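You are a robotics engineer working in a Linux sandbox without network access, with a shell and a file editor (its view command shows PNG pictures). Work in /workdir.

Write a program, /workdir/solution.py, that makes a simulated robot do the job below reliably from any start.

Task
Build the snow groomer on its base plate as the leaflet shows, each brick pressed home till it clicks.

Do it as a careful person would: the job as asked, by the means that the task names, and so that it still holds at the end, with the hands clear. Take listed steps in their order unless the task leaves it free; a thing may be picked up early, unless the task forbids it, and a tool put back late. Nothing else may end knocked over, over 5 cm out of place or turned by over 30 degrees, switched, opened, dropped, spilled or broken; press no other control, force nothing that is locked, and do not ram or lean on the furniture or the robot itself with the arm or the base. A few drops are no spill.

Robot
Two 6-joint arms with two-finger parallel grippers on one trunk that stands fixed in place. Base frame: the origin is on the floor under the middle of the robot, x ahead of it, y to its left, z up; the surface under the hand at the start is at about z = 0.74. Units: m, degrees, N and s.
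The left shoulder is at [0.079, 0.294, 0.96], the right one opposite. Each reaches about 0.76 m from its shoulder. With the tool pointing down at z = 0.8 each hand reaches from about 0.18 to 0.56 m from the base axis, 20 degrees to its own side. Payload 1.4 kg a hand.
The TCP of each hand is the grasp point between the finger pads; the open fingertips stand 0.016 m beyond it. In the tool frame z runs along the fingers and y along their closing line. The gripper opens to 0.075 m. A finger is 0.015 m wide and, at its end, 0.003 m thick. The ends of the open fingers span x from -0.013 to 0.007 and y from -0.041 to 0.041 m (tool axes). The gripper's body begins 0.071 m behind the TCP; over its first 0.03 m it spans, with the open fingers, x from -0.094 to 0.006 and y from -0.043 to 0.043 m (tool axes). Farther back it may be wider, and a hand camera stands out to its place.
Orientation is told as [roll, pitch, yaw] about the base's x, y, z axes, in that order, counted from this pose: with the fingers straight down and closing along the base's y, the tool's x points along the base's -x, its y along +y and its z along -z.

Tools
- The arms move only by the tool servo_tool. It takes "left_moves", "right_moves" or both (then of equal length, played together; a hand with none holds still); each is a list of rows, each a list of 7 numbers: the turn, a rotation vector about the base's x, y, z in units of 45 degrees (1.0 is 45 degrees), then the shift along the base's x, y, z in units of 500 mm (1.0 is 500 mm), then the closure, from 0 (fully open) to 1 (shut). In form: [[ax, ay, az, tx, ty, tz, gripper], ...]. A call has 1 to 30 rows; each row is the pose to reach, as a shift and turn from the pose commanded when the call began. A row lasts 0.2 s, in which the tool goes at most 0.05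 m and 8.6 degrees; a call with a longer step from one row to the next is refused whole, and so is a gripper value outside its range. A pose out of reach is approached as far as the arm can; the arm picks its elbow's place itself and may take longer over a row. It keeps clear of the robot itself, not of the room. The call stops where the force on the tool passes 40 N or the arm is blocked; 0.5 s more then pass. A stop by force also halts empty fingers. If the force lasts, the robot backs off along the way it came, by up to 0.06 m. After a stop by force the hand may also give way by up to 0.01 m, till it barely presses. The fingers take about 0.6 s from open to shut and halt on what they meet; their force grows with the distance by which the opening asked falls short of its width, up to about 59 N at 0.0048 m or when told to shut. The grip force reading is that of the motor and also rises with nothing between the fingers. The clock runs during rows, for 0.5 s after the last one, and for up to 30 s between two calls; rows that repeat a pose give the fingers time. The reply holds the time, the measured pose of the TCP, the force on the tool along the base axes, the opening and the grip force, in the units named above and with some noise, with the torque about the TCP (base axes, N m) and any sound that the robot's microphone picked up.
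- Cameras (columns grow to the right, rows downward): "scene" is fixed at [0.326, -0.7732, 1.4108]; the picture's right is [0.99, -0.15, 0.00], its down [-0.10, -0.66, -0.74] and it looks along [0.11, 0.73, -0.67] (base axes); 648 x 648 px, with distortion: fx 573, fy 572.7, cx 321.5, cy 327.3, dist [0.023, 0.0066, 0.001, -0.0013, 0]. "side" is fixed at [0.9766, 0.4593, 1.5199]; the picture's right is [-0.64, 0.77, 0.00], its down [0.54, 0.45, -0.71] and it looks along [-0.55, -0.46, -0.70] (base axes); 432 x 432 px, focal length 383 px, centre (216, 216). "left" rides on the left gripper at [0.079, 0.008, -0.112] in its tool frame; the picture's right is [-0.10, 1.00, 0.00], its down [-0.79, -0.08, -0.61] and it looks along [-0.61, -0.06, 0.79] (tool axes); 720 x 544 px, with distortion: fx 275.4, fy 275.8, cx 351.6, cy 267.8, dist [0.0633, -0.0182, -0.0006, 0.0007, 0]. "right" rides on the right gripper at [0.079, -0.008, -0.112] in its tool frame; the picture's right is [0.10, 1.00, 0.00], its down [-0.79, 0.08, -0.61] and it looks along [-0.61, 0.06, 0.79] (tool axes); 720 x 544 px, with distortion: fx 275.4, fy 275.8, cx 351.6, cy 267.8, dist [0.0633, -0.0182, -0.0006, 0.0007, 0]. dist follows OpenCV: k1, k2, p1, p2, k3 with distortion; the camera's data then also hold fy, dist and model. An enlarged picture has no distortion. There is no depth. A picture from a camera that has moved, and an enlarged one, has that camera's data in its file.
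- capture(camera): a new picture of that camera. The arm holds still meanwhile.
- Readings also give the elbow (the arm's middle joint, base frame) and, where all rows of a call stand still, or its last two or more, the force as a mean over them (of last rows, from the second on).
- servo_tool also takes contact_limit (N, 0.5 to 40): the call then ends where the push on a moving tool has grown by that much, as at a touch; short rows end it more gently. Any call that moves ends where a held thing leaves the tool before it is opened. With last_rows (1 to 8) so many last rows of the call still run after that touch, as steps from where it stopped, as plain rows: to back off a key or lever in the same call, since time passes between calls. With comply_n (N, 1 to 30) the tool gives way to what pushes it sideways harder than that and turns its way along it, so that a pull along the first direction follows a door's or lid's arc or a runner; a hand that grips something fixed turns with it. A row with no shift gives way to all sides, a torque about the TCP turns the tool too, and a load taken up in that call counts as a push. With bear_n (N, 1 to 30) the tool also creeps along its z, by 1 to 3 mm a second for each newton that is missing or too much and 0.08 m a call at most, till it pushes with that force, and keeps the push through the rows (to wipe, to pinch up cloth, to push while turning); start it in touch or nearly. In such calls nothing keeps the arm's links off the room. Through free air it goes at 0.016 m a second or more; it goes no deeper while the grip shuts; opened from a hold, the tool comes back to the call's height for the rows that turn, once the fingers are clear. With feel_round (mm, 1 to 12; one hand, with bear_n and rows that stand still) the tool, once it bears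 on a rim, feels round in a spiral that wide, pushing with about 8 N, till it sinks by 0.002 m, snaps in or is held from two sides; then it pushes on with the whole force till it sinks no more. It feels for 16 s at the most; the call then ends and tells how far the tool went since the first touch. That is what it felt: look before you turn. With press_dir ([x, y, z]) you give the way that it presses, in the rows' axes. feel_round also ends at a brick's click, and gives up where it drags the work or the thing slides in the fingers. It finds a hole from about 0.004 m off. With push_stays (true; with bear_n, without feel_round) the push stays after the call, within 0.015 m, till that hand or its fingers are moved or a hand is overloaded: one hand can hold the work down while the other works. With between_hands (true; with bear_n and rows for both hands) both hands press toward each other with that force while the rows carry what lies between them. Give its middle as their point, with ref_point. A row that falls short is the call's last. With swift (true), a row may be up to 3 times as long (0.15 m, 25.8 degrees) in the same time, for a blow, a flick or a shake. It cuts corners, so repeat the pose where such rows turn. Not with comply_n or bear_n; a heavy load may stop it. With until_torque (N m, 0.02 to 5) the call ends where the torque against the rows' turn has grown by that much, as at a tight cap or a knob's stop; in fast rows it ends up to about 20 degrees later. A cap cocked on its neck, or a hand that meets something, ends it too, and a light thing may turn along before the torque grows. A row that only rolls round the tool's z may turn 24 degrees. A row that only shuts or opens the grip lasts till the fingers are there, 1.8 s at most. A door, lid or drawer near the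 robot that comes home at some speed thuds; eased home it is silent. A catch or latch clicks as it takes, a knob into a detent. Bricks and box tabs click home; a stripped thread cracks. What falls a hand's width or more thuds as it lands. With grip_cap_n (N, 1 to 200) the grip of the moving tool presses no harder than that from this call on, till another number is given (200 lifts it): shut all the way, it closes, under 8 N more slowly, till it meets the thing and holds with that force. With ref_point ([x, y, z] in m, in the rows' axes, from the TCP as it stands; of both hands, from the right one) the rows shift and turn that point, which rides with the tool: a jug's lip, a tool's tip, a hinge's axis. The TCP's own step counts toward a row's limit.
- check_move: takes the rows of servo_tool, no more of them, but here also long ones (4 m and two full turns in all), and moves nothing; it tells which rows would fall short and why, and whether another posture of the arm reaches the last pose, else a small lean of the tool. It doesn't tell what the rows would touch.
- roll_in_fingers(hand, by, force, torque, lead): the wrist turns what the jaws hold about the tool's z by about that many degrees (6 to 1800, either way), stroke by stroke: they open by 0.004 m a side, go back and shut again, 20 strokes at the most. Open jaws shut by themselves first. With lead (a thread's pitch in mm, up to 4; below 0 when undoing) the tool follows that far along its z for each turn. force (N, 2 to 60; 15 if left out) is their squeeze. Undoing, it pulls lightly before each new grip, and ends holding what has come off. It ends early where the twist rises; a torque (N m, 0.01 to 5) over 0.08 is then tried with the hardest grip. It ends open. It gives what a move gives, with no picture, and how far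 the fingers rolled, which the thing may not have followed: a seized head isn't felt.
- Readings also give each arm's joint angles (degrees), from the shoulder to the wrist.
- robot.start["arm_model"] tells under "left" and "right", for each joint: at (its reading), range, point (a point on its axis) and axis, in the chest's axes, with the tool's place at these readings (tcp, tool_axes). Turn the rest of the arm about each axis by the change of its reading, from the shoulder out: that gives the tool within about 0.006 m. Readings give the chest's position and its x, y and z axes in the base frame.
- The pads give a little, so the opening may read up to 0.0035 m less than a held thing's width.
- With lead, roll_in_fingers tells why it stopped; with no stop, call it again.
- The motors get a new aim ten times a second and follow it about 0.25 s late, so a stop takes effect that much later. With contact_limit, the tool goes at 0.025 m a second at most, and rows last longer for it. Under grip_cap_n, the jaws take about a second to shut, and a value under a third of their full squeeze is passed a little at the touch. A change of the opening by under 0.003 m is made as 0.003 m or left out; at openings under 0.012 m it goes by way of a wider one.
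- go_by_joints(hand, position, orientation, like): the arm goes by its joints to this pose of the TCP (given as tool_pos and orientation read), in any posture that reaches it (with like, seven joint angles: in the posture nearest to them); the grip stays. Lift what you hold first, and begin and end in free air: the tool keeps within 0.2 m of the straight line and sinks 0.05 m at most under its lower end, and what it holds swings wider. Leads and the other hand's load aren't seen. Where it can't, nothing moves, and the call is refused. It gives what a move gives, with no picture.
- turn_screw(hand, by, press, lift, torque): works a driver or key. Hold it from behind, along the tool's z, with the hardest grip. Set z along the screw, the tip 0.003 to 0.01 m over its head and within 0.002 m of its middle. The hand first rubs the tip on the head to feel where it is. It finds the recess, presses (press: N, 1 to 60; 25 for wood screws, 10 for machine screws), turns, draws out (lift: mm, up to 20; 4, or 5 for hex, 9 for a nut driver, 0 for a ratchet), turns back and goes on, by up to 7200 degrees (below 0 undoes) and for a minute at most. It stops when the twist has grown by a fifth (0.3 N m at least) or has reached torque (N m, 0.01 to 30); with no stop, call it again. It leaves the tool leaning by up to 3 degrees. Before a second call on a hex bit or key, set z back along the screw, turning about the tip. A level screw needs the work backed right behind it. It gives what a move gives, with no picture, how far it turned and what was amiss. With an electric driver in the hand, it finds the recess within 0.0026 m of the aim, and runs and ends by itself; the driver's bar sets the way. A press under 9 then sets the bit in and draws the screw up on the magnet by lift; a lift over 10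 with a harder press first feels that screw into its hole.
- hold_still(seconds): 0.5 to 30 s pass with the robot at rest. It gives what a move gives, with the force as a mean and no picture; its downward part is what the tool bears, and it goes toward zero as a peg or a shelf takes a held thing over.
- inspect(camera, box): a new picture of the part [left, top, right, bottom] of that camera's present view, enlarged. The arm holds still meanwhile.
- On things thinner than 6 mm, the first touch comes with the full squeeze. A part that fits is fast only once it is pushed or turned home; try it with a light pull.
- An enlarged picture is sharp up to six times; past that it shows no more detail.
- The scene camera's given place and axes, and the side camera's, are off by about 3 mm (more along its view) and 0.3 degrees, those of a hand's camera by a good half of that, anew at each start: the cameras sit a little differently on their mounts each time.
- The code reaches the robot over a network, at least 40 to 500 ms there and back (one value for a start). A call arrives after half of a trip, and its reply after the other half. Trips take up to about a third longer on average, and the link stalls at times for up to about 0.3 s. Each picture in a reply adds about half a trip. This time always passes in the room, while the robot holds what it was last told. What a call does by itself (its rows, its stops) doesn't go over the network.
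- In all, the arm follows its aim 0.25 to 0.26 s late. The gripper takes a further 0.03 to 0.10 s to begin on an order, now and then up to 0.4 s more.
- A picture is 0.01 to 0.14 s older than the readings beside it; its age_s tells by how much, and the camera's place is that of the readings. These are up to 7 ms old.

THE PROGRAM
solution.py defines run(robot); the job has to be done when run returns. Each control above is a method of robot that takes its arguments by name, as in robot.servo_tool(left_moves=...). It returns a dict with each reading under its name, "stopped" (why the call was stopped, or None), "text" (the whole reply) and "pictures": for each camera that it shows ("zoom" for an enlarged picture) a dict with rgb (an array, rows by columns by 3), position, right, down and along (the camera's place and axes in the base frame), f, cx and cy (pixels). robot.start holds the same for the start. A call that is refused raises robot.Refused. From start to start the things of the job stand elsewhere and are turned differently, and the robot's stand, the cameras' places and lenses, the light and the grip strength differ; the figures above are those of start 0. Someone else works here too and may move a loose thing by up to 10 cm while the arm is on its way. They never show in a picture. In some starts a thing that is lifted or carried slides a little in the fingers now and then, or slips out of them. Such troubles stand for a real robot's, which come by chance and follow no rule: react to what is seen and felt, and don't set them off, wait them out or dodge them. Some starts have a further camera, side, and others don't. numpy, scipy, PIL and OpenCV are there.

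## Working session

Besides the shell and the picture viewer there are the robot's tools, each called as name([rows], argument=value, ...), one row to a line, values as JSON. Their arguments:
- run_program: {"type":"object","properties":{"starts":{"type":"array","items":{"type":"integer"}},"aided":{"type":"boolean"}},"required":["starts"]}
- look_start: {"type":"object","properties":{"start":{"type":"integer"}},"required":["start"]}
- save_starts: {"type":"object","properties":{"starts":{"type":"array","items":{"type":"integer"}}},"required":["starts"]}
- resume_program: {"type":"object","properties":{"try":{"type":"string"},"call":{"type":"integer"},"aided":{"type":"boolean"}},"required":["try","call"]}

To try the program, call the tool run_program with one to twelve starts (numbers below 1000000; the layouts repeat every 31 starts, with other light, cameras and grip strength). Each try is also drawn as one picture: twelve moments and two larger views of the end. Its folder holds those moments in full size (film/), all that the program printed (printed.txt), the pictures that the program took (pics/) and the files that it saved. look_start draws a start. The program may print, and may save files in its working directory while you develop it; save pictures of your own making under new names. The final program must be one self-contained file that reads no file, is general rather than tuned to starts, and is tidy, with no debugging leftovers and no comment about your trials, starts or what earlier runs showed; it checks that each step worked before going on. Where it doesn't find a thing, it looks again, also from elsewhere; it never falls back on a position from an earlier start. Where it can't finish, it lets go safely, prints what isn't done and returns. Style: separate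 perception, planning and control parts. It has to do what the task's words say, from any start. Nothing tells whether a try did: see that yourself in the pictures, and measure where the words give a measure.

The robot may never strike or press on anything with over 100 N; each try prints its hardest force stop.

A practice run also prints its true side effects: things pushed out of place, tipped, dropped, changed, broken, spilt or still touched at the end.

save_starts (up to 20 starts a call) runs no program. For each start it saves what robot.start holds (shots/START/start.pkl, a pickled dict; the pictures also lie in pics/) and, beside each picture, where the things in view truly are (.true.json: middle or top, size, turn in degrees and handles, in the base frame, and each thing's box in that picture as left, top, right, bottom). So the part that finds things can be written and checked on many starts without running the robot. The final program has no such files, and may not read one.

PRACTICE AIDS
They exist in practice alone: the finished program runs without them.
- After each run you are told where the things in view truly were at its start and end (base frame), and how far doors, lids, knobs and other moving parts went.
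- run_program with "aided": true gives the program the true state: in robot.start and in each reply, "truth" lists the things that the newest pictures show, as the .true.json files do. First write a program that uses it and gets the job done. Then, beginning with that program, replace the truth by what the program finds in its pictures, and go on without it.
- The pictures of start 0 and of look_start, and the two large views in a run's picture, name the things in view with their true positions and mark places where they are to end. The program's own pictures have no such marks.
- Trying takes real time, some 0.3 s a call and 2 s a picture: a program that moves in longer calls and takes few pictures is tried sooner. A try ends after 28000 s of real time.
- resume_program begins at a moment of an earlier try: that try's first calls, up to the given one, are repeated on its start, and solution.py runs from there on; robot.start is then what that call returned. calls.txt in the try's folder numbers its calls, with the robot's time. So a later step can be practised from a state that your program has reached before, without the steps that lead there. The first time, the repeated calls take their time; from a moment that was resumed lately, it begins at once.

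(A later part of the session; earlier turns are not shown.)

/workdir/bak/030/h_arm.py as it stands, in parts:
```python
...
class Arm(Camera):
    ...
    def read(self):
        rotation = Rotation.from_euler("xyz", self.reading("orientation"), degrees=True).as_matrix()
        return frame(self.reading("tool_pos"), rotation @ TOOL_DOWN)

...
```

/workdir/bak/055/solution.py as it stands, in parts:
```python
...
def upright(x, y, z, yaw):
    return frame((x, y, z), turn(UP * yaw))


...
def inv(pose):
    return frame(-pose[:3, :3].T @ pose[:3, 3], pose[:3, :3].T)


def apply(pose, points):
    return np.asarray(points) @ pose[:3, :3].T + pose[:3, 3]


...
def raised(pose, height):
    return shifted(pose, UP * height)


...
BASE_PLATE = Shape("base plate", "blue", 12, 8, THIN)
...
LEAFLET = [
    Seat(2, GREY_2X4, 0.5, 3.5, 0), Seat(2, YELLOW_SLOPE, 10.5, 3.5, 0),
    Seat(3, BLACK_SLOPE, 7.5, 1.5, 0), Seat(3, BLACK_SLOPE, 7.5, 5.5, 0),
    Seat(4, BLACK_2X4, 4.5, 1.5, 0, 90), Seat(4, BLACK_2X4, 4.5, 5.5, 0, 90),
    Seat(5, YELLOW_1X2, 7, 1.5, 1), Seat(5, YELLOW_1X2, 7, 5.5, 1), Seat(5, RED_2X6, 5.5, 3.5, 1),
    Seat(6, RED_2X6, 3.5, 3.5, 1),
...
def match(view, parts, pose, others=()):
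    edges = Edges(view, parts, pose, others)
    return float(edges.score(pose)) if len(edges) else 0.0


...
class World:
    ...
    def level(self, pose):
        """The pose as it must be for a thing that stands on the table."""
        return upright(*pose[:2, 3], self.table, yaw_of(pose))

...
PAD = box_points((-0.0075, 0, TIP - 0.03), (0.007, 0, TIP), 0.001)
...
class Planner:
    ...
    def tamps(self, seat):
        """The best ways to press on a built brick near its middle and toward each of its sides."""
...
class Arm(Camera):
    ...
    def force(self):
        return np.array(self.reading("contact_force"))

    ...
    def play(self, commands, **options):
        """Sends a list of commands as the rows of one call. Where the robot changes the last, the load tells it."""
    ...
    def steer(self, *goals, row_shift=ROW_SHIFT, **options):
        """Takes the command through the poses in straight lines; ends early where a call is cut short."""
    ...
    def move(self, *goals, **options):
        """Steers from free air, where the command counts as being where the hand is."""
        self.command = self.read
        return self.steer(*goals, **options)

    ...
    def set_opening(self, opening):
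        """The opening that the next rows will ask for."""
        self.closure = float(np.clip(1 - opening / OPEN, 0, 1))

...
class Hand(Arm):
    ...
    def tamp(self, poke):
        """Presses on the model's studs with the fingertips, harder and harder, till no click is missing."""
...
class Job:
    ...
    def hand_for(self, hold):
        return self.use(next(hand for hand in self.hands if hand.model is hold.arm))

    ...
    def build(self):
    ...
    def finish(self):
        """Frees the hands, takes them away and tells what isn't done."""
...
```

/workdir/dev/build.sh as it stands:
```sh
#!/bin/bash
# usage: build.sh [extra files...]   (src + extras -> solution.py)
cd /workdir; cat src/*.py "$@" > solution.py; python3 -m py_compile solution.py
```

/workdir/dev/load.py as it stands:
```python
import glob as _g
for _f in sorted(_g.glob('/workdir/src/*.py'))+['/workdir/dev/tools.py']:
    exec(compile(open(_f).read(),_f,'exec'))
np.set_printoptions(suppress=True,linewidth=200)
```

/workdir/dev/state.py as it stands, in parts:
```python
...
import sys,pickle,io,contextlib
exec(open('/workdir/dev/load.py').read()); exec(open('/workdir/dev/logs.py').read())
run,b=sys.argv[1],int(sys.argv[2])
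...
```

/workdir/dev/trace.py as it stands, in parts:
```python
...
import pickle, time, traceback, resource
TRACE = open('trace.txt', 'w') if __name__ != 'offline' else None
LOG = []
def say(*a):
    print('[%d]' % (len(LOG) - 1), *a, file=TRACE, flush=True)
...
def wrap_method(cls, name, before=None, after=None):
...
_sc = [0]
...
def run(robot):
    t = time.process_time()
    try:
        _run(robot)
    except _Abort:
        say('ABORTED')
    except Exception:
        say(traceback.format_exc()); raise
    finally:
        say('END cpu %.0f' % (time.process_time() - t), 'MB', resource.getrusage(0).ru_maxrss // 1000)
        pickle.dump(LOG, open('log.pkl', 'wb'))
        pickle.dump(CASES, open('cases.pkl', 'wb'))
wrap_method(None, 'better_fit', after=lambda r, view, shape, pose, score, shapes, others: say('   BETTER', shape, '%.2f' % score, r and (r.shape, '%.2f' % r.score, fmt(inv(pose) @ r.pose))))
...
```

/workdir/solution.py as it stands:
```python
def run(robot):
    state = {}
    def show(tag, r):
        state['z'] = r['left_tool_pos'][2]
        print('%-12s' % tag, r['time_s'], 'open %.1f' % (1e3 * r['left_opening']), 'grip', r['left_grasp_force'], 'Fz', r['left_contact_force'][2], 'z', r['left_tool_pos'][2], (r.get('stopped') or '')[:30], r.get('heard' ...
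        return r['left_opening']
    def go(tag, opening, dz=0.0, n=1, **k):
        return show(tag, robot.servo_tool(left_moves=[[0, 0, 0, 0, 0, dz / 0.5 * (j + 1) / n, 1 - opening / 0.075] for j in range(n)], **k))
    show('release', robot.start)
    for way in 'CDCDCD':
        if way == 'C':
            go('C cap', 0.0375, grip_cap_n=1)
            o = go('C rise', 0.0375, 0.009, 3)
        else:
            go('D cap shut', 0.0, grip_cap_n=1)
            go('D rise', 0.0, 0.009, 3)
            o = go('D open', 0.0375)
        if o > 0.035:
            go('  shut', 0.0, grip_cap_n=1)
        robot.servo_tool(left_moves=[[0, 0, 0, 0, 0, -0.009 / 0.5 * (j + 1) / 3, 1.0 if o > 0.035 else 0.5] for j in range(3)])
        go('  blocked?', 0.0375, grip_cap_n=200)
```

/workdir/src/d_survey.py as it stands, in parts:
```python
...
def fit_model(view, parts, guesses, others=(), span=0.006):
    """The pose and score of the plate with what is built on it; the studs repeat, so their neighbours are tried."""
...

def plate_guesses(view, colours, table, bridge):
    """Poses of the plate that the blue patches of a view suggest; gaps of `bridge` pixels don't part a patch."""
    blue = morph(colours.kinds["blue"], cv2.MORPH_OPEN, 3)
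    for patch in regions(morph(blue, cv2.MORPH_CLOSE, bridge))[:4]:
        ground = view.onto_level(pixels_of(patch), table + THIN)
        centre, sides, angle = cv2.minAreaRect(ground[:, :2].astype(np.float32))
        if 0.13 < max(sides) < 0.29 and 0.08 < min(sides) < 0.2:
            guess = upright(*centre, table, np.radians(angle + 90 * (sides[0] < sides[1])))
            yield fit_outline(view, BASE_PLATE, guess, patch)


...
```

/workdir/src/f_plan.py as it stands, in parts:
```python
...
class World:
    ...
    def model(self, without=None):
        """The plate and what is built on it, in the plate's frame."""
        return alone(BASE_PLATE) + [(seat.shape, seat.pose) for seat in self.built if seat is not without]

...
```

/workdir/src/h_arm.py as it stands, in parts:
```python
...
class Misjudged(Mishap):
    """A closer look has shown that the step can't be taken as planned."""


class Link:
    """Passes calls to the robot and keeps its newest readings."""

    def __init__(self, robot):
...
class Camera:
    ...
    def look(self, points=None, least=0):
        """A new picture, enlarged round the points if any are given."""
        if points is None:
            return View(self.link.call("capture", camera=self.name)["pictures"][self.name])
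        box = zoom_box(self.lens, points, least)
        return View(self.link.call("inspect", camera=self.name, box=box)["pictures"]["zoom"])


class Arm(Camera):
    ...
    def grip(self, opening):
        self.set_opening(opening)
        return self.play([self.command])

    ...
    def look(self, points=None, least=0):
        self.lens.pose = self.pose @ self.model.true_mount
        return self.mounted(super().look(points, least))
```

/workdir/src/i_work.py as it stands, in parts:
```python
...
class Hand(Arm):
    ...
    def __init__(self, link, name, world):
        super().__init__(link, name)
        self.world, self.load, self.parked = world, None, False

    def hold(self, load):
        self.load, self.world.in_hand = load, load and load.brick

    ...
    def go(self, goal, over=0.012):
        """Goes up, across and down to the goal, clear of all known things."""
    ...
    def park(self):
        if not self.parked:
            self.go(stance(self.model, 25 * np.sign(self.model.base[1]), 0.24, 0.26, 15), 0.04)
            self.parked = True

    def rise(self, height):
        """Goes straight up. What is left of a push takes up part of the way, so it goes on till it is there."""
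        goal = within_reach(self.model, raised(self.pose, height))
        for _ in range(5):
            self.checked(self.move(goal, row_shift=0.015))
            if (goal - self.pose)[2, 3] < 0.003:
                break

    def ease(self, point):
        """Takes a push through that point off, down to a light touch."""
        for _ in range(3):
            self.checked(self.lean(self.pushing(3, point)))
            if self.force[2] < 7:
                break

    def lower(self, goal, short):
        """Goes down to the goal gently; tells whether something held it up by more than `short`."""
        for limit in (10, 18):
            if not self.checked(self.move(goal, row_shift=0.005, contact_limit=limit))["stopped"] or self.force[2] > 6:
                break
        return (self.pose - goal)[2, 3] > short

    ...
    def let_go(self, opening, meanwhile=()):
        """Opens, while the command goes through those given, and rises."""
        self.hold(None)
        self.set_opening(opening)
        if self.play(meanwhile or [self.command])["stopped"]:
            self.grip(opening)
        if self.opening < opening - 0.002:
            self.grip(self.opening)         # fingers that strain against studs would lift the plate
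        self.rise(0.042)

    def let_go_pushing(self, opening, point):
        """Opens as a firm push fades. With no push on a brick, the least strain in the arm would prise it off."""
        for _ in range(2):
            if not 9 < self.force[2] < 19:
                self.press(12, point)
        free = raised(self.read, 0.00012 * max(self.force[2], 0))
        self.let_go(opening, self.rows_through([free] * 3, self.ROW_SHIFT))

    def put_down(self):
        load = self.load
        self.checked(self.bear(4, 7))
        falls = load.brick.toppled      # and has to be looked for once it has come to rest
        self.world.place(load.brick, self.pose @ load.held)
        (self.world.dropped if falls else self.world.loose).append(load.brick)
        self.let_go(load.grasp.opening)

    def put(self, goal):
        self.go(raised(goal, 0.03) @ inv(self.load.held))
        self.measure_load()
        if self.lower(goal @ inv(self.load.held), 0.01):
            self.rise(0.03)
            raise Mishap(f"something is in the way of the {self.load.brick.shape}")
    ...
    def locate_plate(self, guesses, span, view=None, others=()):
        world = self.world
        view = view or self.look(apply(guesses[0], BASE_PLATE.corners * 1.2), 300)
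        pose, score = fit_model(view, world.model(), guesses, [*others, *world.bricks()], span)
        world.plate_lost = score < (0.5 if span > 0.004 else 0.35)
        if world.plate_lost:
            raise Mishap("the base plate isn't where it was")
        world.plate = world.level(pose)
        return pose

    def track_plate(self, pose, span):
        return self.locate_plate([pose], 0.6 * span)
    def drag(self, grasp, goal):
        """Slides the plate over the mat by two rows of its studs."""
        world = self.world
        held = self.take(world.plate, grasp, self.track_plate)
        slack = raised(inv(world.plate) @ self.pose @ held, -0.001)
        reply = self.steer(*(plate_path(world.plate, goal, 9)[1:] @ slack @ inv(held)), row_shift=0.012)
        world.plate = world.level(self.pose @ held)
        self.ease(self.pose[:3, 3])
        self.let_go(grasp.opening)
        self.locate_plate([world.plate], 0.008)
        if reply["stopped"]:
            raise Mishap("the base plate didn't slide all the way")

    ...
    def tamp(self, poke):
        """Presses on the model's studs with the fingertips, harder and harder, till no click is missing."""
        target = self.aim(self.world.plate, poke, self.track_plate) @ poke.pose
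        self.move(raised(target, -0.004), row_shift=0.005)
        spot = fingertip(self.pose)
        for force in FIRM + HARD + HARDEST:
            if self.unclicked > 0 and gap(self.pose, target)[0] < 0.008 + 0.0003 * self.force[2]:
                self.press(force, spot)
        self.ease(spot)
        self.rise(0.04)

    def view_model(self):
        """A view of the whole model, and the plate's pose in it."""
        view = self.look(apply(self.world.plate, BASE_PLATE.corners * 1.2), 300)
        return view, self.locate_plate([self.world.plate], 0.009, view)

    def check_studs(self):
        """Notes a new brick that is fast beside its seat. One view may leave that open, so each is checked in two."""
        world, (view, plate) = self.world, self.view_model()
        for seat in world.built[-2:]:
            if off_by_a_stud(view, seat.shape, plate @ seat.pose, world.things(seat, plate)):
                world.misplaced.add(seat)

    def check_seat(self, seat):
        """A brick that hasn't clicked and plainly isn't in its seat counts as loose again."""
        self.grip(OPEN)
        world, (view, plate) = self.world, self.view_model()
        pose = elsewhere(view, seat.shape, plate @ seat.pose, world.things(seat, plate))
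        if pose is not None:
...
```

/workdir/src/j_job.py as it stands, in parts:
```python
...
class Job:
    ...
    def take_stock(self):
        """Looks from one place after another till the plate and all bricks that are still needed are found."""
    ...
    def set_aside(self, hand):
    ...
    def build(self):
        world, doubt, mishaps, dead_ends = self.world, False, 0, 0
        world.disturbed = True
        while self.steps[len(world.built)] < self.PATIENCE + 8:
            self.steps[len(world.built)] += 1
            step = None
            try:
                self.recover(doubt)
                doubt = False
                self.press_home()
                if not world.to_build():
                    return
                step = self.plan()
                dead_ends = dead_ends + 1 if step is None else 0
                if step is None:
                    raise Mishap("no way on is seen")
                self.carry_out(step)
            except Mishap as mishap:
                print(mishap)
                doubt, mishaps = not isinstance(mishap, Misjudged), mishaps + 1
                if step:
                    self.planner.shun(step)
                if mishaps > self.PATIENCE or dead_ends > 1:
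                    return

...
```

```bash
cd /workdir; cp bak/055/solution.py solution.py
cat > /tmp/depth.py <<'E'
exec(open('/workdir/dev/load.py').read()); import pickle,glob,re
diffs=[]; tips=collections.defaultdict(list)
for f in sorted(glob.glob('/workdir/runs/0[45]*/log.pkl')):
    try: L=pickle.load(open(f,'rb')); C=pickle.load(open(f.replace('log.pkl','cases.pkl'),'rb'))
    except Exception as e: continue
    last={}
    for i,(name,a,r) in enumerate(L):
        if name!='servo_tool': continue
        for h in ('left','right'):
            if h+'_moves' in a:
                c=a[h+'_moves'][-1][6]; ask=(1-c)*75; got=r[h+'_opening']*1e3
                if last.get(h,0)>0.99 and c<0.99 and not r['stopped']: diffs.append((ask-got,ask,f.split('/')[-2],i))
                last[h]=c
    T=open(f.replace('log.pkl','trace.txt')).read().split('\n'); step=None
    for line in T:
        m=re.match(r'\[(\d+)\] STEP (\w+) (.*) (left|right) (\S+) cost',line)
        if m: step=m
        m=re.match(r'\[(\d+)\]\s+RELEASE',line)
        if m and step and step[2]=='BUILD' and 't' not in step[5]:
            cs=[c for c in C if c['kind']=='held' and int(step[1])<=c['i']<=int(m[1])]
            if cs: tips[step[3]].append(apply(inv(cs[-1]['fit']),PAD)[:,2].min()*1e3)
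d=np.array([x[0] for x in diffs]); print(len(d),np.percentile(d,[0,1,10,50,90,99,100]).round(1)); print([(round(x[0],1),round(x[1],1),*x[2:]) for x in sorted(diffs)[-14:]])
for k,v in tips.items(): print('%-22s'%k,len(v),np.percentile(v,[0,5,25,50,75,95,100]).round(1))
E
python3 /tmp/depth.py; sed -n 104,125p src/d_survey.py; cat exp/live.py | head -40; cat dev/state.py | head -30
```

```text
990 [-0.9 -0.6 -0.3 -0.1  0.4  0.6  4.1]
[(0.6, 51.5, '044_start192', 399), (0.6, 51.5, '045_start201', 350), (0.6, 75.0, '043_start186', 237), (0.6, 75.0, '054_start215', 83), (0.6, 75.0, '054_start215', 194), (0.6, 75.0, '054_start215', 607), (0.6, 75.0, '054_start215', 679), (1.1, 29.3, '044_start193', 566), (1.4, 29.3, '044_start193', 124), (1.4, 29.3, '044_start193', 157), (1.8, 29.3, '042_start177', 67), (1.9, 29.3, '043_start180', 79), (3.9, 69.5, '043_start182', 713), (4.1, 37.5, '043_start181', 271)]
grey 2x4 brick         41 [ 6.7  6.9  7.7  8.8  9.3 11.6 13.2]
yellow 2x4 slope       40 [ 5.7  6.7  7.8  8.7  9.4 11.9 12.5]
black 2x2 slope        80 [ 5.1  6.1  7.1  8.   8.7 10.2 12.5]
black 2x4 brick        80 [ 2.7  5.7  7.4  8.3  9.1 11.2 12.9]
yellow 1x2 brick       80 [ 0.8  1.2  3.   4.   5.3  8.8 12.5]
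red 2x6 brick          40 [ 1.6  2.4  4.3  7.9  8.7 11.  11.9]
white 2x4 brick        40 [ 4.2  4.7  6.9  7.9  8.8 10.1 12.2]
red 2x4 plate          40 [0.3 0.6 1.  1.4 2.1 3.9 5.3]
red 2x4 slope          40 [ 3.6  6.5  7.8  8.6  9.8 13.4 13.9]
grey round brick       40 [ 6.4  7.   8.2  8.8 10.1 11.5 12.7]
orange round brick     40 [ 0.2  0.6  3.6  6.9  8.1 10.  10.5]
def fit_model(view, parts, guesses, others=(), span=0.006):
    """The pose and score of the plate with what is built on it; the studs repeat, so their neighbours are tried."""
    colours = Colours(view, guesses[0][2, 3]) if span > 0.004 else None

    def weighed(pose):
        edges = Edges(view, parts, pose, others)
        evidence = ((edges.agreement(pose) - 0.3) * (1 + edges.on_body)).sum() if len(edges) else -np.inf
        return evidence - (60 * miscoloured(view, colours, parts, pose) if colours else 0), pose

    poses = [search(view, parts, pose, [span, span, 0, 0, 0, 4 * span], FREE, others, step=0.002, tries=2)[0] for pose in guesses]
    fits = [weighed(pose) for pose in poses + [refine([view], parts, pose, FREE, others) for pose in guesses]]
    evidence, best = max(fits, key=lambda fit: fit[0])
    for _ in range(3 if colours else 0):
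        fits = [weighed(refine([view], parts, best @ frame((u * PITCH, v * PITCH, 0)), FREE, others))
                for u, v in itertools.product((-1, 0, 1), repeat=2) if u or v]
        more, other = max(fits, key=lambda fit: fit[0])
        if more < evidence + 50:
            break
        evidence, best = more, other
    return best, match(view, parts, best, others)




# ---- dev only: go on from a saved state of an earlier run
def live(robot, run, resumed, call):
    L = pickle.load(open('/workdir/runs/%s/log.pkl' % run, 'rb'))
    S = pickle.load(open('/workdir/data/state_%s_%d.pkl' % (run, call), 'rb'))
    for i in range(resumed + 1, call + 1):
        r = getattr(robot, L[i][0])(**L[i][1])
        if r.get('heard'): print('replayed', i, r['heard'])
        if L[i][0] == 'inspect': time.sleep(2.0)
    class Proxy:
        start, Refused = S['start'], robot.Refused
        def __getattr__(self, name): return getattr(robot, name)
    J = Job(Proxy()); w = J.world; link = J.active.link
    link.readings.update(S['readings']); link.clicks, link.pops = S['clicks'], S['pops']
    for h in J.hands:
        values, h.model.tips, h.model.leeway, h.skew, h.views, h.parked, h.closure, h.read, h.command = S['hands'][h.name]
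        h.model.adopt(values)
    shapes = {s.shape.name: s.shape for s in LEAFLET}
    w.plate, w.table, w.mat.seen, w.mat.inset, w.disturbed = S['plate'], S['table'], S['seen'], S['inset'], True
    w.built[:] = [LEAFLET[k] for k in S['built']]
    w.loose[:] = [Brick(shapes[n], p) for n, p in S['loose']]
    J.planner.site = S['site']
    return J
# usage: state.py RUN CALL -- replays a run up to a call and pickles what the job knows then
import sys,pickle,io,contextlib
exec(open('/workdir/dev/load.py').read()); exec(open('/workdir/dev/logs.py').read())
run,b=sys.argv[1],int(sys.argv[2])
R=Replay(run,b); J=Job(R)
with contextlib.redirect_stdout(io.StringIO()):
    try: J.run()
    except Replay.End: pass
w=J.world
S=dict(run=run,call=b,start=R.start,hands={h.name:(h.model.values,h.model.tips,h.model.leeway,h.skew,h.views,h.parked,h.closure,h.read,h.command) for h in J.hands},
       plate=w.plate,table=w.table,seen=w.mat.seen,inset=w.mat.inset,built=[LEAFLET.index(s) for s in w.built],
       loose=[(x.shape.name,x.pose) for x in w.loose],site=J.planner.site,readings={k:v for k,v in J.active.link.readings.items() if k!='pictures'},
       clicks=J.active.link.clicks,pops=J.active.link.pops)
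pickle.dump(S,open('/workdir/data/state_%s_%d.pkl'%(run,b),'wb')); print('saved',S['built'],S['clicks'],S['pops'])
```

```bash
cd /workdir; cat dev/sub.py; cat > /tmp/edit.py <<'E'
def sub(path, old, new):
    s = open(path).read(); assert s.count(old) == 1, (path, s.count(old), old); open(path, 'w').write(s.replace(old, new))
H, I, J, D = 'src/h_arm.py', 'src/i_work.py', 'src/j_job.py', 'src/d_survey.py'
sub(H, '''    """A closer look has shown that the step can't be taken as planned."""
''', '''    """A closer look has shown that the step can't be taken as planned."""


class Hopeless(Mishap):
    """The job can't go on."""
''')
sub(I, '''        self.world, self.load, self.parked = world, None, False
''', '''        self.world, self.load, self.parked = world, None, False
        self.touched = self.pose    # where it last let go of something
        self.caught = False         # its fingers don't come out of the model
''')
sub(I, '''        if not self.parked:
            self.go(stance''', '''        if not (self.parked or self.caught):
            self.go(stance''')
sub(I, '''        if self.opening < opening - 0.002:
            self.grip(self.opening)         # fingers that strain against studs would lift the plate
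        self.rise(0.042)
''', '''        if self.opening < opening - 0.002:
            self.work_free(opening)
        self.withdraw()

    def withdraw(self):
        self.touched = self.pose
        self.rise(0.042)

    def work_free(self, opening):
        """Frees fingers that are caught between studs: held up a little, the model sinks each time they shut and open."""
        low = self.pose
        for _ in range(8):
            self.grip(0)
            self.rise(0.004)
            self.grip(opening)
            if self.opening > opening - 0.002:
                return
        self.give_up(low)

    def give_up(self, low):
        """Sets the model down that hangs on the fingers, and stays there rather than carry it off."""
        self.caught = True
        self.lower(low, 0)
        raise Hopeless(f"not done: the {self} doesn't come free of the model")
''')
sub(I, '''        self.locate_plate([world.plate], 0.008)
''', '''        self.view_model()
''')
sub(I, '''        self.ease(spot)
        self.rise(0.04)

    def view_model(self):
        """A view of the whole model, and the plate's pose in it."""
        view = self.look(apply(self.world.plate, BASE_PLATE.corners * 1.2), 300)
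        return view, self.locate_plate([self.world.plate], 0.009, view)
''', '''        self.ease(spot)
        self.withdraw()
        self.view_model()

    def view_model(self):
        """A view of the whole model and the plate's pose in it. If it has risen with the hand, it is set down first."""
        world = self.world
        for _ in range(3):
            view = self.look(apply(world.plate, BASE_PLATE.corners * 1.2), 300)
            try:
                return view, self.locate_plate([world.plate], 0.009, view)
            except Mishap:
                if not in_the_air(view, world.model(), self.pose @ inv(self.touched) @ world.plate, world.table):
                    raise
            print(f"the model has risen with the {self}")
            self.lower(self.touched, 0)
            self.work_free(self.opening + 0.002)
            self.withdraw()
        self.give_up(self.touched)
''')
sub(D, '''def plate_guesses(''', '''def in_the_air(view, parts, guess, table):
    """Whether the model shows near this pose, well over the table."""
    pose, score = fit_model(view, parts, [guess], span=0.009)
    return score > 0.5 and pose[2, 3] > table + 0.02


def plate_guesses(''')
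sub(J, '''        if world.plate_lost:
            self.take_stock()
        for hand in self.hands:
            if hand.load:
                self.set_aside(hand)
''', '''        for _ in range(2):
            if world.plate_lost:
                self.take_stock()
        for hand in self.hands:
            if hand.load:
                self.set_aside(hand)
        if world.plate_lost:
            raise Hopeless("not done: the base plate is nowhere to be seen")
''')
sub(J, '''                if mishaps > self.PATIENCE or dead_ends > 1:''', '''                if mishaps > self.PATIENCE or dead_ends > 1 or isinstance(mishap, Hopeless):''')
E
mkdir -p bak/055/src_before_061 && cp src/*.py bak/055/src_before_061/ && python3 /tmp/edit.py && echo edited; ls shots | tr '\n' ' '; python3 - <<'E'
exec(open('/workdir/dev/load.py').read())
for s in LEAFLET[:6]: print(s.shape, (s.pose[:3,3]*1e3).round())
E
```

```text
def sub(f,a,b,n=1):
    f='/workdir/'+f;s=open(f).read();assert s.count(a)==n,(f,a,s.count(a));open(f,'w').write(s.replace(a,b))
def cut(f,a,b,new):
    """replace from marker a up to (not including) marker b"""
    f='/workdir/'+f;s=open(f).read();assert s.count(a)==1,(f,a,s.count(a));i=s.index(a);j=s.index(b,i+1) if b else len(s);open(f,'w').write(s[:i]+new+s[j:])
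edited
0 1 10 11 12 13 14 15 16 17 18 19 2 20 21 22 23 24 25 26 27 28 29 3 30 4 5 6 7 8 9 grey 2x4 brick [-80.   0.   6.]
yellow 2x4 slope [80.  0.  6.]
black 2x2 slope [ 32. -32.   6.]
black 2x2 slope [32. 32.  6.]
black 2x4 brick [-16. -32.   6.]
black 2x4 brick [-16.  32.   6.]
```

save_starts(starts=[240])

```text
shots/240: start.pkl, pics/000_scene.true.json, pics/000_right.true.json, pics/000_left.true.json, pics/000_side.true.json
```

```bash
cd /workdir; sed -i 's/self.work_free(self.opening + 0.002)/self.work_free(self.opening + 0.004)/' src/i_work.py
cat > exp/jam.py <<'E'


# ---- dev only: the release code, tried on fingers that are caught between a brick and the plate's studs
import pickle
def run(robot):
    S = pickle.load(open('/workdir/shots/240/start.pkl', 'rb'))
    class Proxy:
        start, Refused = S, robot.Refused
        def __getattr__(self, name): return getattr(robot, name)
    J = Job(Proxy()); w = J.world; hand = J.hands[1]; link = hand.link
    link.readings.update({k: v for k, v in robot.start.items() if k != 'pictures'})
    hand.read = hand.command = hand.reported; hand.closure = 0.5
    w.table = 0.7418; w.plate = upright(0.514, 0.225, w.table, np.radians(-89)); w.built[:] = LEAFLET[:5]
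    old = hand.grip
    def grip(opening):
        r = old(opening)
        if opening: print('   open %.1f z %.1f F %.1f' % (hand.opening * 1e3, hand.pose[2, 3] * 1e3, hand.force[2]), (r['stopped'] or '')[:20], r.get('heard') or '', end=';')
        return r
    hand.grip = grip
    view = hand.look(apply(w.plate, BASE_PLATE.corners * 1.2), 300)
    pose, score = fit_model(view, w.model(), [w.plate], (), 0.012)
    w.table = pose[2, 3]; w.plate = w.level(pose); held = inv(w.plate) @ hand.pose
    print('plate %.2f' % score, pose[:3, 3].round(4))
    for trial, (way, deeper) in enumerate([('let_go', 0), ('guard', 0.001), ('let_go', 0.002), ('guard', 0.002), ('let_go', 0.003), ('let_go', 0.001)]):
        if trial:
            hand.set_opening(0.042)
            hand.move(raised(w.plate @ held, 0.02)); hand.locate_plate([w.plate], 0.006)
            hand.move(raised(w.plate @ held, 0.006), row_shift=0.005)
            hand.closure = 1.0; hand.play([hand.command], grip_cap_n=1)
            hand.steer(raised(hand.pose, (w.plate @ held)[2, 3] - hand.pose[2, 3] - deeper - 0.003), row_shift=0.002)
            hand.command = hand.read; hand.closure = 0.5; hand.play([hand.command] * 3, grip_cap_n=200)
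        print('\n%s: caught at %.1f, %.1f deeper' % (way, hand.opening * 1e3, 1e3 * ((w.plate @ held)[2, 3] - hand.pose[2, 3])))
        before = w.plate
        try:
            if way == 'let_go': hand.let_go(0.0375)
            else: hand.withdraw()
            view, pose = hand.view_model()
            print('\n   -> plate', ((pose - before)[:3, 3] * 1e3).round(1), 'pops', link.pops, 'open %.1f' % (hand.opening * 1e3))
        except Mishap as m:
            print('\n   MISHAP', m); break
E
dev/build.sh exp/jam.py
```

```text
(no output)
```

resume_program(try="057_start240", call=334)

```text
start 240: the program ran to its end; ended at 808 s after 121 calls; force stops 0; side effects: none; picture: runs/062_start240/film.png
truly, at the start (base frame, m): light blue base plate middle [0.624, -0.035, 0.745], turned -12.0 degrees; yellow two-by-four sloped brick middle [0.515, -0.231, 0.752], turned 69.0 degrees; grey two-by-four brick middle [0.379, 0.128, 0.752], turned -66.0 degrees; black two-by-two sloped brick middle [0.767, -0.316, 0.752], turned -1.0 degrees; black two-by-two sloped brick middle [0.443, -0.189, 0.752], turned -1.0 degrees; black two-by-four brick middle [0.434, -0.47, 0.752], turned -106.0 degrees; black two-by-four brick middle [0.451, -0.042, 0.752], turned -145.0 degrees; red two-by-six brick middle [0.561, 0.23, 0.752], turned 78.0 degrees; yellow one-by-two brick middle [0.372, 0.375, 0.752], turned -60.0 degrees; yellow one-by-two brick middle [0.471, 0.126, 0.752], turned -110.0 degrees; red two-by-six brick middle [0.59, -0.195, 0.752], turned 81.0 degrees; white two-by-four brick middle [0.38, 0.038, 0.752], turned -81.0 degrees; red two-by-four sloped brick middle [0.546, -0.345, 0.752], turned -43.0 degrees; red two-by-four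 building plate middle [0.592, -0.482, 0.745], turned 76.0 degrees; orange round brick middle [0.499, 0.398, 0.752], turned 103.0 degrees; grey round brick middle [0.446, 0.072, 0.752], turned 150.0 degrees
truly, at the end (base frame, m): light blue base plate middle [0.511, 0.237, 0.745], turned -90.0 degrees; yellow two-by-four sloped brick middle [0.51, 0.157, 0.758], turned -90.0 degrees; grey two-by-four brick middle [0.511, 0.317, 0.758], turned 0.0 degrees; black two-by-two sloped brick middle [0.543, 0.205, 0.758], turned -90.0 degrees; black two-by-two sloped brick middle [0.479, 0.205, 0.758], turned -90.0 degrees; black two-by-four brick middle [0.434, -0.47, 0.752], turned -106.0 degrees; black two-by-four brick middle [0.479, 0.253, 0.758], turned -90.0 degrees; yellow one-by-two brick middle [0.372, 0.375, 0.752], turned -60.0 degrees; yellow one-by-two brick middle [0.37, 0.229, 0.752], turned -90.0 degrees; red two-by-six brick middle [0.59, -0.195, 0.752], turned 81.0 degrees; white two-by-four brick middle [0.38, 0.038, 0.752], turned -81.0 degrees; red two-by-four sloped brick middle [0.546, -0.345, 0.752], turned -43.0 degrees; red two-by-four building plate middle [0.592, -0.482, 0.745], turned 76.0 degrees; leaflet middle [0.865, 0.031, 0.873], turned -89.0 degrees
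plate 0.72 [0.5106 0.2221 0.7367]

let_go: caught at 32.4, -0.0 deeper
   open 37.8 z 766.3 F -0.9  ;
   -> plate [1.  1.2 1.1] pops 0 open 37.8

guard: caught at 31.6, 1.7 deeper
the model has risen with the left hand
   open 32.0 z 765.9 F -2.9  ;   open 32.0 z 770.9 F -1.1  ;   open 32.4 z 773.4 F -1.7  ;   open 35.9 z 777.5 F -0.9  ;
   -> plate [2.8 3.8 0.9] pops 0 open 35.9

let_go: caught at 31.6, 2.2 deeper
   open 31.6 z 762.7 F -1.2  ;   open 32.0 z 767.3 F -1.1  ;   open 32.0 z 771.0 F -1.0  ;   open 32.4 z 774.6 F -2.2  ;   open 37.8 z 778.7 F -0.9  ;
   -> plate [-2.1  3.3  0.9] pops 0 open 37.8

guard: caught at 32.0, 1.9 deeper
the model has risen with the left hand
   open 32.0 z 764.7 F -1.8  ;   open 32.8 z 768.7 F -1.8  ;   open 35.9 z 773.2 F -0.7  ;
   -> plate [3.3 1.9 1.2] pops 0 open 35.9

let_go: caught at 31.6, 2.4 deeper
   open 32.0 z 762.3 F -1.7  ;   open 32.0 z 765.4 F -2.3  ;   open 32.4 z 769.3 F -1.5  ;   open 37.8 z 773.4 F -0.6  ;
   -> plate [0.2 3.6 0.9] pops 0 open 37.8

let_go: caught at 32.0, 1.9 deeper
   open 32.0 z 762.1 F 0.6  ;   open 32.0 z 764.6 F -0.9  ;   open 32.8 z 767.9 F -1.3  ;   open 37.8 z 770.9 F -1.1  ;
   -> plate [-2.9  0.8  1. ] pops 0 open 37.8
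```

```bash
cd /workdir; cat exp/masstamp.py; cat > /tmp/lost.py <<'E'
exec(open('/workdir/dev/load.py').read()); import pickle
class R:
    start=pickle.load(open('/workdir/shots/240/start.pkl','rb'))
    class Refused(Exception): pass
J=Job(R()); n=[0]
J.take_stock=lambda: n.__setitem__(0,n[0]+1)
for h in J.hands: h.parked=True
J.world.plate=upright(.5,0,.742,0); J.world.plate_lost=True; J.world.built[:]=LEAFLET[:13]; J.active.link.clicks=13
J.build(); J.finish(); print('searches',n)
E
python3 /tmp/lost.py; dev/build.sh; python3 dev/unused.py; awk 'length>130' solution.py | wc -l; diff <(cat bak/055/solution.py) solution.py
```

```text
def _mass(r, self):
    link = self.active.link
    say('BUILT', len(self.world.built), 'home', link.bricks_home)
    link.clicks -= 1
    try:
        for seat in self.world.built[::-1]:
            for hold in self.planner.tamps(seat)[:2]:
                if hold.grasp.width < 0.01:
                    self.hand_for(hold).tamp(hold.grasp)
    except Mishap as m:
        print('mass', m)
    link.clicks += 1
wrap_method(Job, 'build', after=_mass)
not done: the base plate is nowhere to be seen
not done: the grey round brick of step 9
not done: the orange round brick of step 9
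searches [2]
undefined set()
lines 3057 over 120: 37 over 130: 3 max 135
3
738a739,744
> def in_the_air(view, parts, guess, table):
>     """Whether the model shows near this pose, well over the table."""
>     pose, score = fit_model(view, parts, [guess], span=0.009)
>     return score > 0.5 and pose[2, 3] > table + 0.02
> 
> 
1945a1952,1955
> class Hopeless(Mishap):
>     """The job can't go on."""
> 
> 
2183a2194,2195
>         self.touched = self.pose    # where it last let go of something
>         self.caught = False         # its fingers don't come out of the model
2217c2229
<         if not self.parked:
---
>         if not (self.parked or self.caught):
2366c2378,2382
<             self.grip(self.opening)         # fingers that strain against studs would lift the plate
---
>             self.work_free(opening)
>         self.withdraw()
> 
>     def withdraw(self):
>         self.touched = self.pose
2368a2385,2401
>     def work_free(self, opening):
>         """Frees fingers that are caught between studs: held up a little, the model sinks each time they shut and open."""
>         low = self.pose
>         for _ in range(8):
>             self.grip(0)
>             self.rise(0.004)
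>             self.grip(opening)
>             if self.opening > opening - 0.002:
>                 return
>         self.give_up(low)
> 
>     def give_up(self, low):
>         """Sets the model down that hangs on the fingers, and stays there rather than carry it off."""
>         self.caught = True
>         self.lower(low, 0)
>         raise Hopeless(f"not done: the {self} doesn't come free of the model")
> 
2417c2450
<         self.locate_plate([world.plate], 0.008)
---
>         self.view_model()
2436c2469,2470
<         self.rise(0.04)
---
>         self.withdraw()
>         self.view_model()
2439,2441c2473,2486
<         """A view of the whole model, and the plate's pose in it."""
<         view = self.look(apply(self.world.plate, BASE_PLATE.corners * 1.2), 300)
<         return view, self.locate_plate([self.world.plate], 0.009, view)
---
>         """A view of the whole model and the plate's pose in it. If it has risen with the hand, it is set down first."""
>         world = self.world
>         for _ in range(3):
>             view = self.look(apply(world.plate, BASE_PLATE.corners * 1.2), 300)
>             try:
>                 return view, self.locate_plate([world.plate], 0.009, view)
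>             except Mishap:
>                 if not in_the_air(view, world.model(), self.pose @ inv(self.touched) @ world.plate, world.table):
>                     raise
>             print(f"the model has risen with the {self}")
>             self.lower(self.touched, 0)
>             self.work_free(self.opening + 0.004)
>             self.withdraw()
>         self.give_up(self.touched)
2928,2929c2973,2975
<         if world.plate_lost:
<             self.take_stock()
---
>         for _ in range(2):
>             if world.plate_lost:
>                 self.take_stock()
2932a2979,2980
>         if world.plate_lost:
>             raise Hopeless("not done: the base plate is nowhere to be seen")
2969c3017
<                 if mishaps > self.PATIENCE or dead_ends > 1:
---
>                 if mishaps > self.PATIENCE or dead_ends > 1 or isinstance(mishap, Hopeless):
```

```bash
cd /workdir; cat > exp/masstamp2.py <<'E'
def _mass(r, self):
    link = self.active.link
    say('BUILT', len(self.world.built), 'home', link.bricks_home)
    link.clicks -= 1
    for seat in self.world.built[::-1]:
        for hold in self.planner.tamps(seat)[:1]:
            try:
                self.hand_for(hold).tamp(hold.grasp)
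            except Mishap as m:
                print('forced press:', m)
    link.clicks += 1
wrap_method(Job, 'build', after=_mass)
wrap_method(Hand, 'work_free', before=lambda self, opening: say('   WORKFREE %.1f of %.1f' % (self.opening * 1e3, opening * 1e3)))
wrap_method(Hand, 'view_model', after=lambda r, self: say('   VIEWED %.2f' % _sc[0]))
E
dev/build.sh dev/trace.py exp/masstamp2.py; mkdir -p bak/063; cat src/*.py > bak/063/solution.py
```

```text
(no output)
```

run_program(starts=[240,243,244])

```text
start 240: the program ran to its end; ended at 1462 s after 867 calls; force stops 9, the hardest at 47 N; side effects: none; picture: runs/063_start240/film.png
truly, at the start (base frame, m): light blue base plate middle [0.624, -0.035, 0.745], turned -12.0 degrees; yellow two-by-four sloped brick middle [0.515, -0.231, 0.752], turned 69.0 degrees; grey two-by-four brick middle [0.379, 0.128, 0.752], turned -66.0 degrees; black two-by-two sloped brick middle [0.767, -0.316, 0.752], turned -1.0 degrees; black two-by-two sloped brick middle [0.443, -0.189, 0.752], turned -1.0 degrees; black two-by-four brick middle [0.434, -0.47, 0.752], turned -106.0 degrees; black two-by-four brick middle [0.451, -0.042, 0.752], turned -145.0 degrees; red two-by-six brick middle [0.561, 0.23, 0.752], turned 78.0 degrees; yellow one-by-two brick middle [0.372, 0.375, 0.752], turned -60.0 degrees; yellow one-by-two brick middle [0.471, 0.126, 0.752], turned -110.0 degrees; red two-by-six brick middle [0.59, -0.195, 0.752], turned 81.0 degrees; white two-by-four brick middle [0.38, 0.038, 0.752], turned -81.0 degrees; red two-by-four sloped brick middle [0.546, -0.345, 0.752], turned -43.0 degrees; red two-by-four building plate middle [0.592, -0.482, 0.745], turned 76.0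 degrees; orange round brick middle [0.499, 0.398, 0.752], turned 103.0 degrees; grey round brick middle [0.446, 0.072, 0.752], turned 150.0 degrees
truly, at the end (base frame, m): light blue base plate middle [0.515, 0.219, 0.745], turned -89.0 degrees; yellow two-by-four sloped brick middle [0.517, 0.139, 0.758], turned -89.0 degrees; grey two-by-four brick middle [0.513, 0.299, 0.758], turned 2.0 degrees; black two-by-two sloped brick middle [0.548, 0.188, 0.758], turned -88.0 degrees; black two-by-two sloped brick middle [0.484, 0.186, 0.758], turned -89.0 degrees; black two-by-four brick middle [0.547, 0.236, 0.758], turned -89.0 degrees; black two-by-four brick middle [0.483, 0.234, 0.758], turned -88.0 degrees; red two-by-six brick middle [0.515, 0.219, 0.777], turned 2.0 degrees; yellow one-by-two brick middle [0.484, 0.194, 0.777], turned -179.0 degrees; yellow one-by-two brick middle [0.548, 0.196, 0.777], turned 2.0 degrees; red two-by-six brick middle [0.515, 0.251, 0.777], turned 2.0 degrees; white two-by-four brick middle [0.515, 0.219, 0.797], turned -178.0 degrees; red two-by-four sloped brick middle [0.515, 0.251, 0.797], turned 92.0 degrees; red two-by-four building plate middle [0.515, 0.219, 0.809], turned 2.0 degrees; orange round brick middle [0.515, 0.219, 0.822], turned -178.0 degrees; grey round brick middle [0.491, 0.242, 0.816], turned 67.0 degrees

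start 243: the program ran to its end; ended at 1250 s after 819 calls; force stops 8, the hardest at 46 N; side effects: none; picture: runs/063_start243/film.png
truly, at the start (base frame, m): light blue base plate middle [0.444, -0.087, 0.745], turned -5.0 degrees; yellow two-by-four sloped brick middle [0.485, -0.546, 0.752], turned 26.0 degrees; grey two-by-four brick middle [0.54, 0.107, 0.752], turned 24.0 degrees; black two-by-two sloped brick middle [0.527, -0.26, 0.752], turned 154.0 degrees; black two-by-two sloped brick middle [0.415, -0.491, 0.752], turned -1.0 degrees; black two-by-four brick middle [0.603, -0.223, 0.752], turned -6.0 degrees; black two-by-four brick middle [0.67, -0.085, 0.752], turned 12.0 degrees; red two-by-six brick middle [0.675, 0.273, 0.752], turned 52.0 degrees; yellow one-by-two brick middle [0.399, 0.226, 0.752], turned 62.0 degrees; yellow one-by-two brick middle [0.487, 0.018, 0.752], turned 148.0 degrees; red two-by-six brick middle [0.491, -0.424, 0.752], turned 53.0 degrees; white two-by-four brick middle [0.422, 0.095, 0.752], turned -103.0 degrees; red two-by-four sloped brick middle [0.397, -0.219, 0.752], turned 124.0 degrees; red two-by-four building plate middle [0.585, -0.45, 0.745], turned 168.0 degrees; orange round brick middle [0.596, 0.014, 0.752], turned -31.0 degrees; grey round brick middle [0.356, 0.048, 0.752], turned -148.0 degrees
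truly, at the end (base frame, m): light blue base plate middle [0.422, -0.092, 0.745], turned -5.0 degrees; yellow two-by-four sloped brick middle [0.343, -0.084, 0.758], turned 175.0 degrees; grey two-by-four brick middle [0.502, -0.1, 0.758], turned 85.0 degrees; black two-by-two sloped brick middle [0.394, -0.057, 0.758], turned 174.0 degrees; black two-by-two sloped brick middle [0.388, -0.121, 0.758], turned 175.0 degrees; black two-by-four brick middle [0.441, -0.062, 0.758], turned -5.0 degrees; black two-by-four brick middle [0.435, -0.125, 0.758], turned 175.0 degrees; red two-by-six brick middle [0.454, -0.095, 0.777], turned -95.0 degrees; yellow one-by-two brick middle [0.402, -0.058, 0.777], turned 85.0 degrees; yellow one-by-two brick middle [0.395, -0.122, 0.777], turned 85.0 degrees; red two-by-six brick middle [0.422, -0.092, 0.777], turned 85.0 degrees; white two-by-four brick middle [0.422, -0.092, 0.796], turned -95.0 degrees; red two-by-four sloped brick middle [0.454, -0.095, 0.797], turned -5.0 degrees; red two-by-four building plate middle [0.422, -0.092, 0.809], turned -95.0 degrees; orange round brick middle [0.422, -0.092, 0.822], turned 174.0 degrees; grey round brick middle [0.449, -0.071, 0.816], turned -177.0 degrees
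the red 2x6 brick slipped out of the right hand

start 244: the program ran to its end; ended at 1340 s after 819 calls; force stops 9, the hardest at 44 N; side effects: none; picture: runs/063_start244/film.png
truly, at the start (base frame, m): light blue base plate middle [0.623, -0.004, 0.745], turned 94.0 degrees; yellow two-by-four sloped brick middle [0.59, -0.513, 0.752], turned 39.0 degrees; grey two-by-four brick middle [0.406, 0.404, 0.752], turned -116.0 degrees; black two-by-two sloped brick middle [0.36, -0.232, 0.752], turned -82.0 degrees; black two-by-two sloped brick middle [0.462, -0.047, 0.752], turned 73.0 degrees; black two-by-four brick middle [0.738, -0.427, 0.752], turned 139.0 degrees; black two-by-four brick middle [0.454, 0.077, 0.752], turned -180.0 degrees; red two-by-six brick middle [0.633, 0.167, 0.752], turned 154.0 degrees; yellow one-by-two brick middle [0.383, 0.171, 0.752], turned 29.0 degrees; yellow one-by-two brick middle [0.418, 0.026, 0.752], turned 134.0 degrees; red two-by-six brick middle [0.463, -0.203, 0.752], turned -20.0 degrees; white two-by-four brick middle [0.577, 0.268, 0.752], turned -3.0 degrees; red two-by-four sloped brick middle [0.504, -0.118, 0.752], turned -36.0 degrees; red two-by-four building plate middle [0.486, -0.32, 0.745], turned -74.0 degrees; orange round brick middle [0.433, 0.223, 0.752], turned 1.0 degrees; grey round brick middle [0.522, 0.336, 0.752], turned -18.0 degrees
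truly, at the end (base frame, m): light blue base plate middle [0.448, -0.12, 0.745], turned 106.0 degrees; yellow two-by-four sloped brick middle [0.47, -0.197, 0.758], turned -74.0 degrees; grey two-by-four brick middle [0.427, -0.043, 0.758], turned -164.0 degrees; black two-by-two sloped brick middle [0.426, -0.159, 0.758], turned -74.0 degrees; black two-by-two sloped brick middle [0.488, -0.142, 0.758], turned -74.0 degrees; black two-by-four brick middle [0.475, -0.096, 0.758], turned 106.0 degrees; black two-by-four brick middle [0.413, -0.113, 0.758], turned 106.0 degrees; red two-by-six brick middle [0.44, -0.089, 0.777], turned 16.0 degrees; yellow one-by-two brick middle [0.486, -0.134, 0.777], turned 16.0 degrees; yellow one-by-two brick middle [0.424, -0.152, 0.777], turned 16.0 degrees; red two-by-six brick middle [0.448, -0.12, 0.777], turned 16.0 degrees; white two-by-four brick middle [0.448, -0.12, 0.797], turned 16.0 degrees; red two-by-four sloped brick middle [0.44, -0.089, 0.797], turned 106.0 degrees; red two-by-four building plate middle [0.448, -0.12, 0.809], turned 16.0 degrees; orange round brick middle [0.448, -0.12, 0.822], turned -74.0 degrees; grey round brick middle [0.419, -0.103, 0.816], turned -161.0 degrees
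```

```bash
cd /workdir; python3 dev/verify.py <<'E'
240 515 219 745 -89; 517 139 758 -89; 513 299 758 2; 548 188 758 -88; 484 186 758 -89; 547 236 758 -89; 483 234 758 -88; 515 219 777 2; 484 194 777 -179; 548 196 777 2; 515 251 777 2; 515 219 797 -178; 515 251 797 92; 515 219 809 2; 515 219 822 -178; 491 242 816 67
243 422 -92 745 -5; 343 -84 758 175; 502 -100 758 85; 394 -57 758 174; 388 -121 758 175; 441 -62 758 -5; 435 -125 758 175; 454 -95 777 -95; 402 -58 777 85; 395 -122 777 85; 422 -92 777 85; 422 -92 796 -95; 454 -95 797 -5; 422 -92 809 -95; 422 -92 822 174; 449 -71 816 -177
244 448 -120 745 106; 470 -197 758 -74; 427 -43 758 -164; 426 -159 758 -74; 488 -142 758 -74; 475 -96 758 106; 413 -113 758 106; 440 -89 777 16; 486 -134 777 16; 424 -152 777 16; 448 -120 777 16; 448 -120 797 16; 440 -89 797 106; 448 -120 809 16; 448 -120 822 -74; 419 -103 816 -161
E
for s in 240 243 244; do echo "== $s"; grep -E "WORKFREE|BUILT|FINISH|MISHAP|Traceback" runs/063_start$s/trace.txt; grep VIEWED runs/063_start$s/trace.txt | awk '{printf "%s ", $3} END{print ""}'; done
dev/build.sh; cmp solution.py bak/063/solution.py && md5sum solution.py; grep -nE "open\(|pickle|truth|imwrite|say\(" solution.py | head -3
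```

```text
240 worst: 0.7 mm aside, 0.8 mm in height, 1 deg OK
243 worst: 1.3 mm aside, 0.8 mm in height, 1 deg OK
244 worst: 1.1 mm aside, 0.8 mm in height, 0 deg OK
== 240
[314]    WORKFREE 32.4 of 37.5
[748] BUILT 15 home 15
[867] FINISH built 15 home 15 t=1462 plate 513.8 218.7 739.0 0.0 0.0 -88.8
0.69 0.78 0.74 0.75 0.73 0.71 0.70 0.68 0.73 0.74 0.72 0.73 0.71 0.72 0.71 0.69 0.72 0.70 0.69 0.71 0.69 0.69 0.71 0.74 0.67 0.73 
== 243
[473] MISHAP the red 2x6 brick slipped out of the right hand
[713] BUILT 15 home 15
[819] FINISH built 15 home 15 t=1250 plate 421.9 -91.1 740.2 0.0 0.0 174.5
0.80 0.79 0.79 0.79 0.70 0.77 0.77 0.76 0.75 0.75 0.73 0.73 0.75 0.76 0.75 0.75 0.73 0.77 0.71 0.72 0.73 0.79 0.68 
== 244
[703] BUILT 15 home 15
[819] FINISH built 15 home 15 t=1340 plate 448.0 -120.2 740.2 0.0 0.0 -74.2
0.69 0.84 0.83 0.80 0.78 0.76 0.73 0.72 0.76 0.73 0.76 0.76 0.75 0.76 0.72 0.77 0.74 0.70 0.72 0.74 0.74 0.70 0.74 0.76 0.70 0.73 
64f6c2ba6e2cab88408aa1f7a5bcc9c2  solution.py
```

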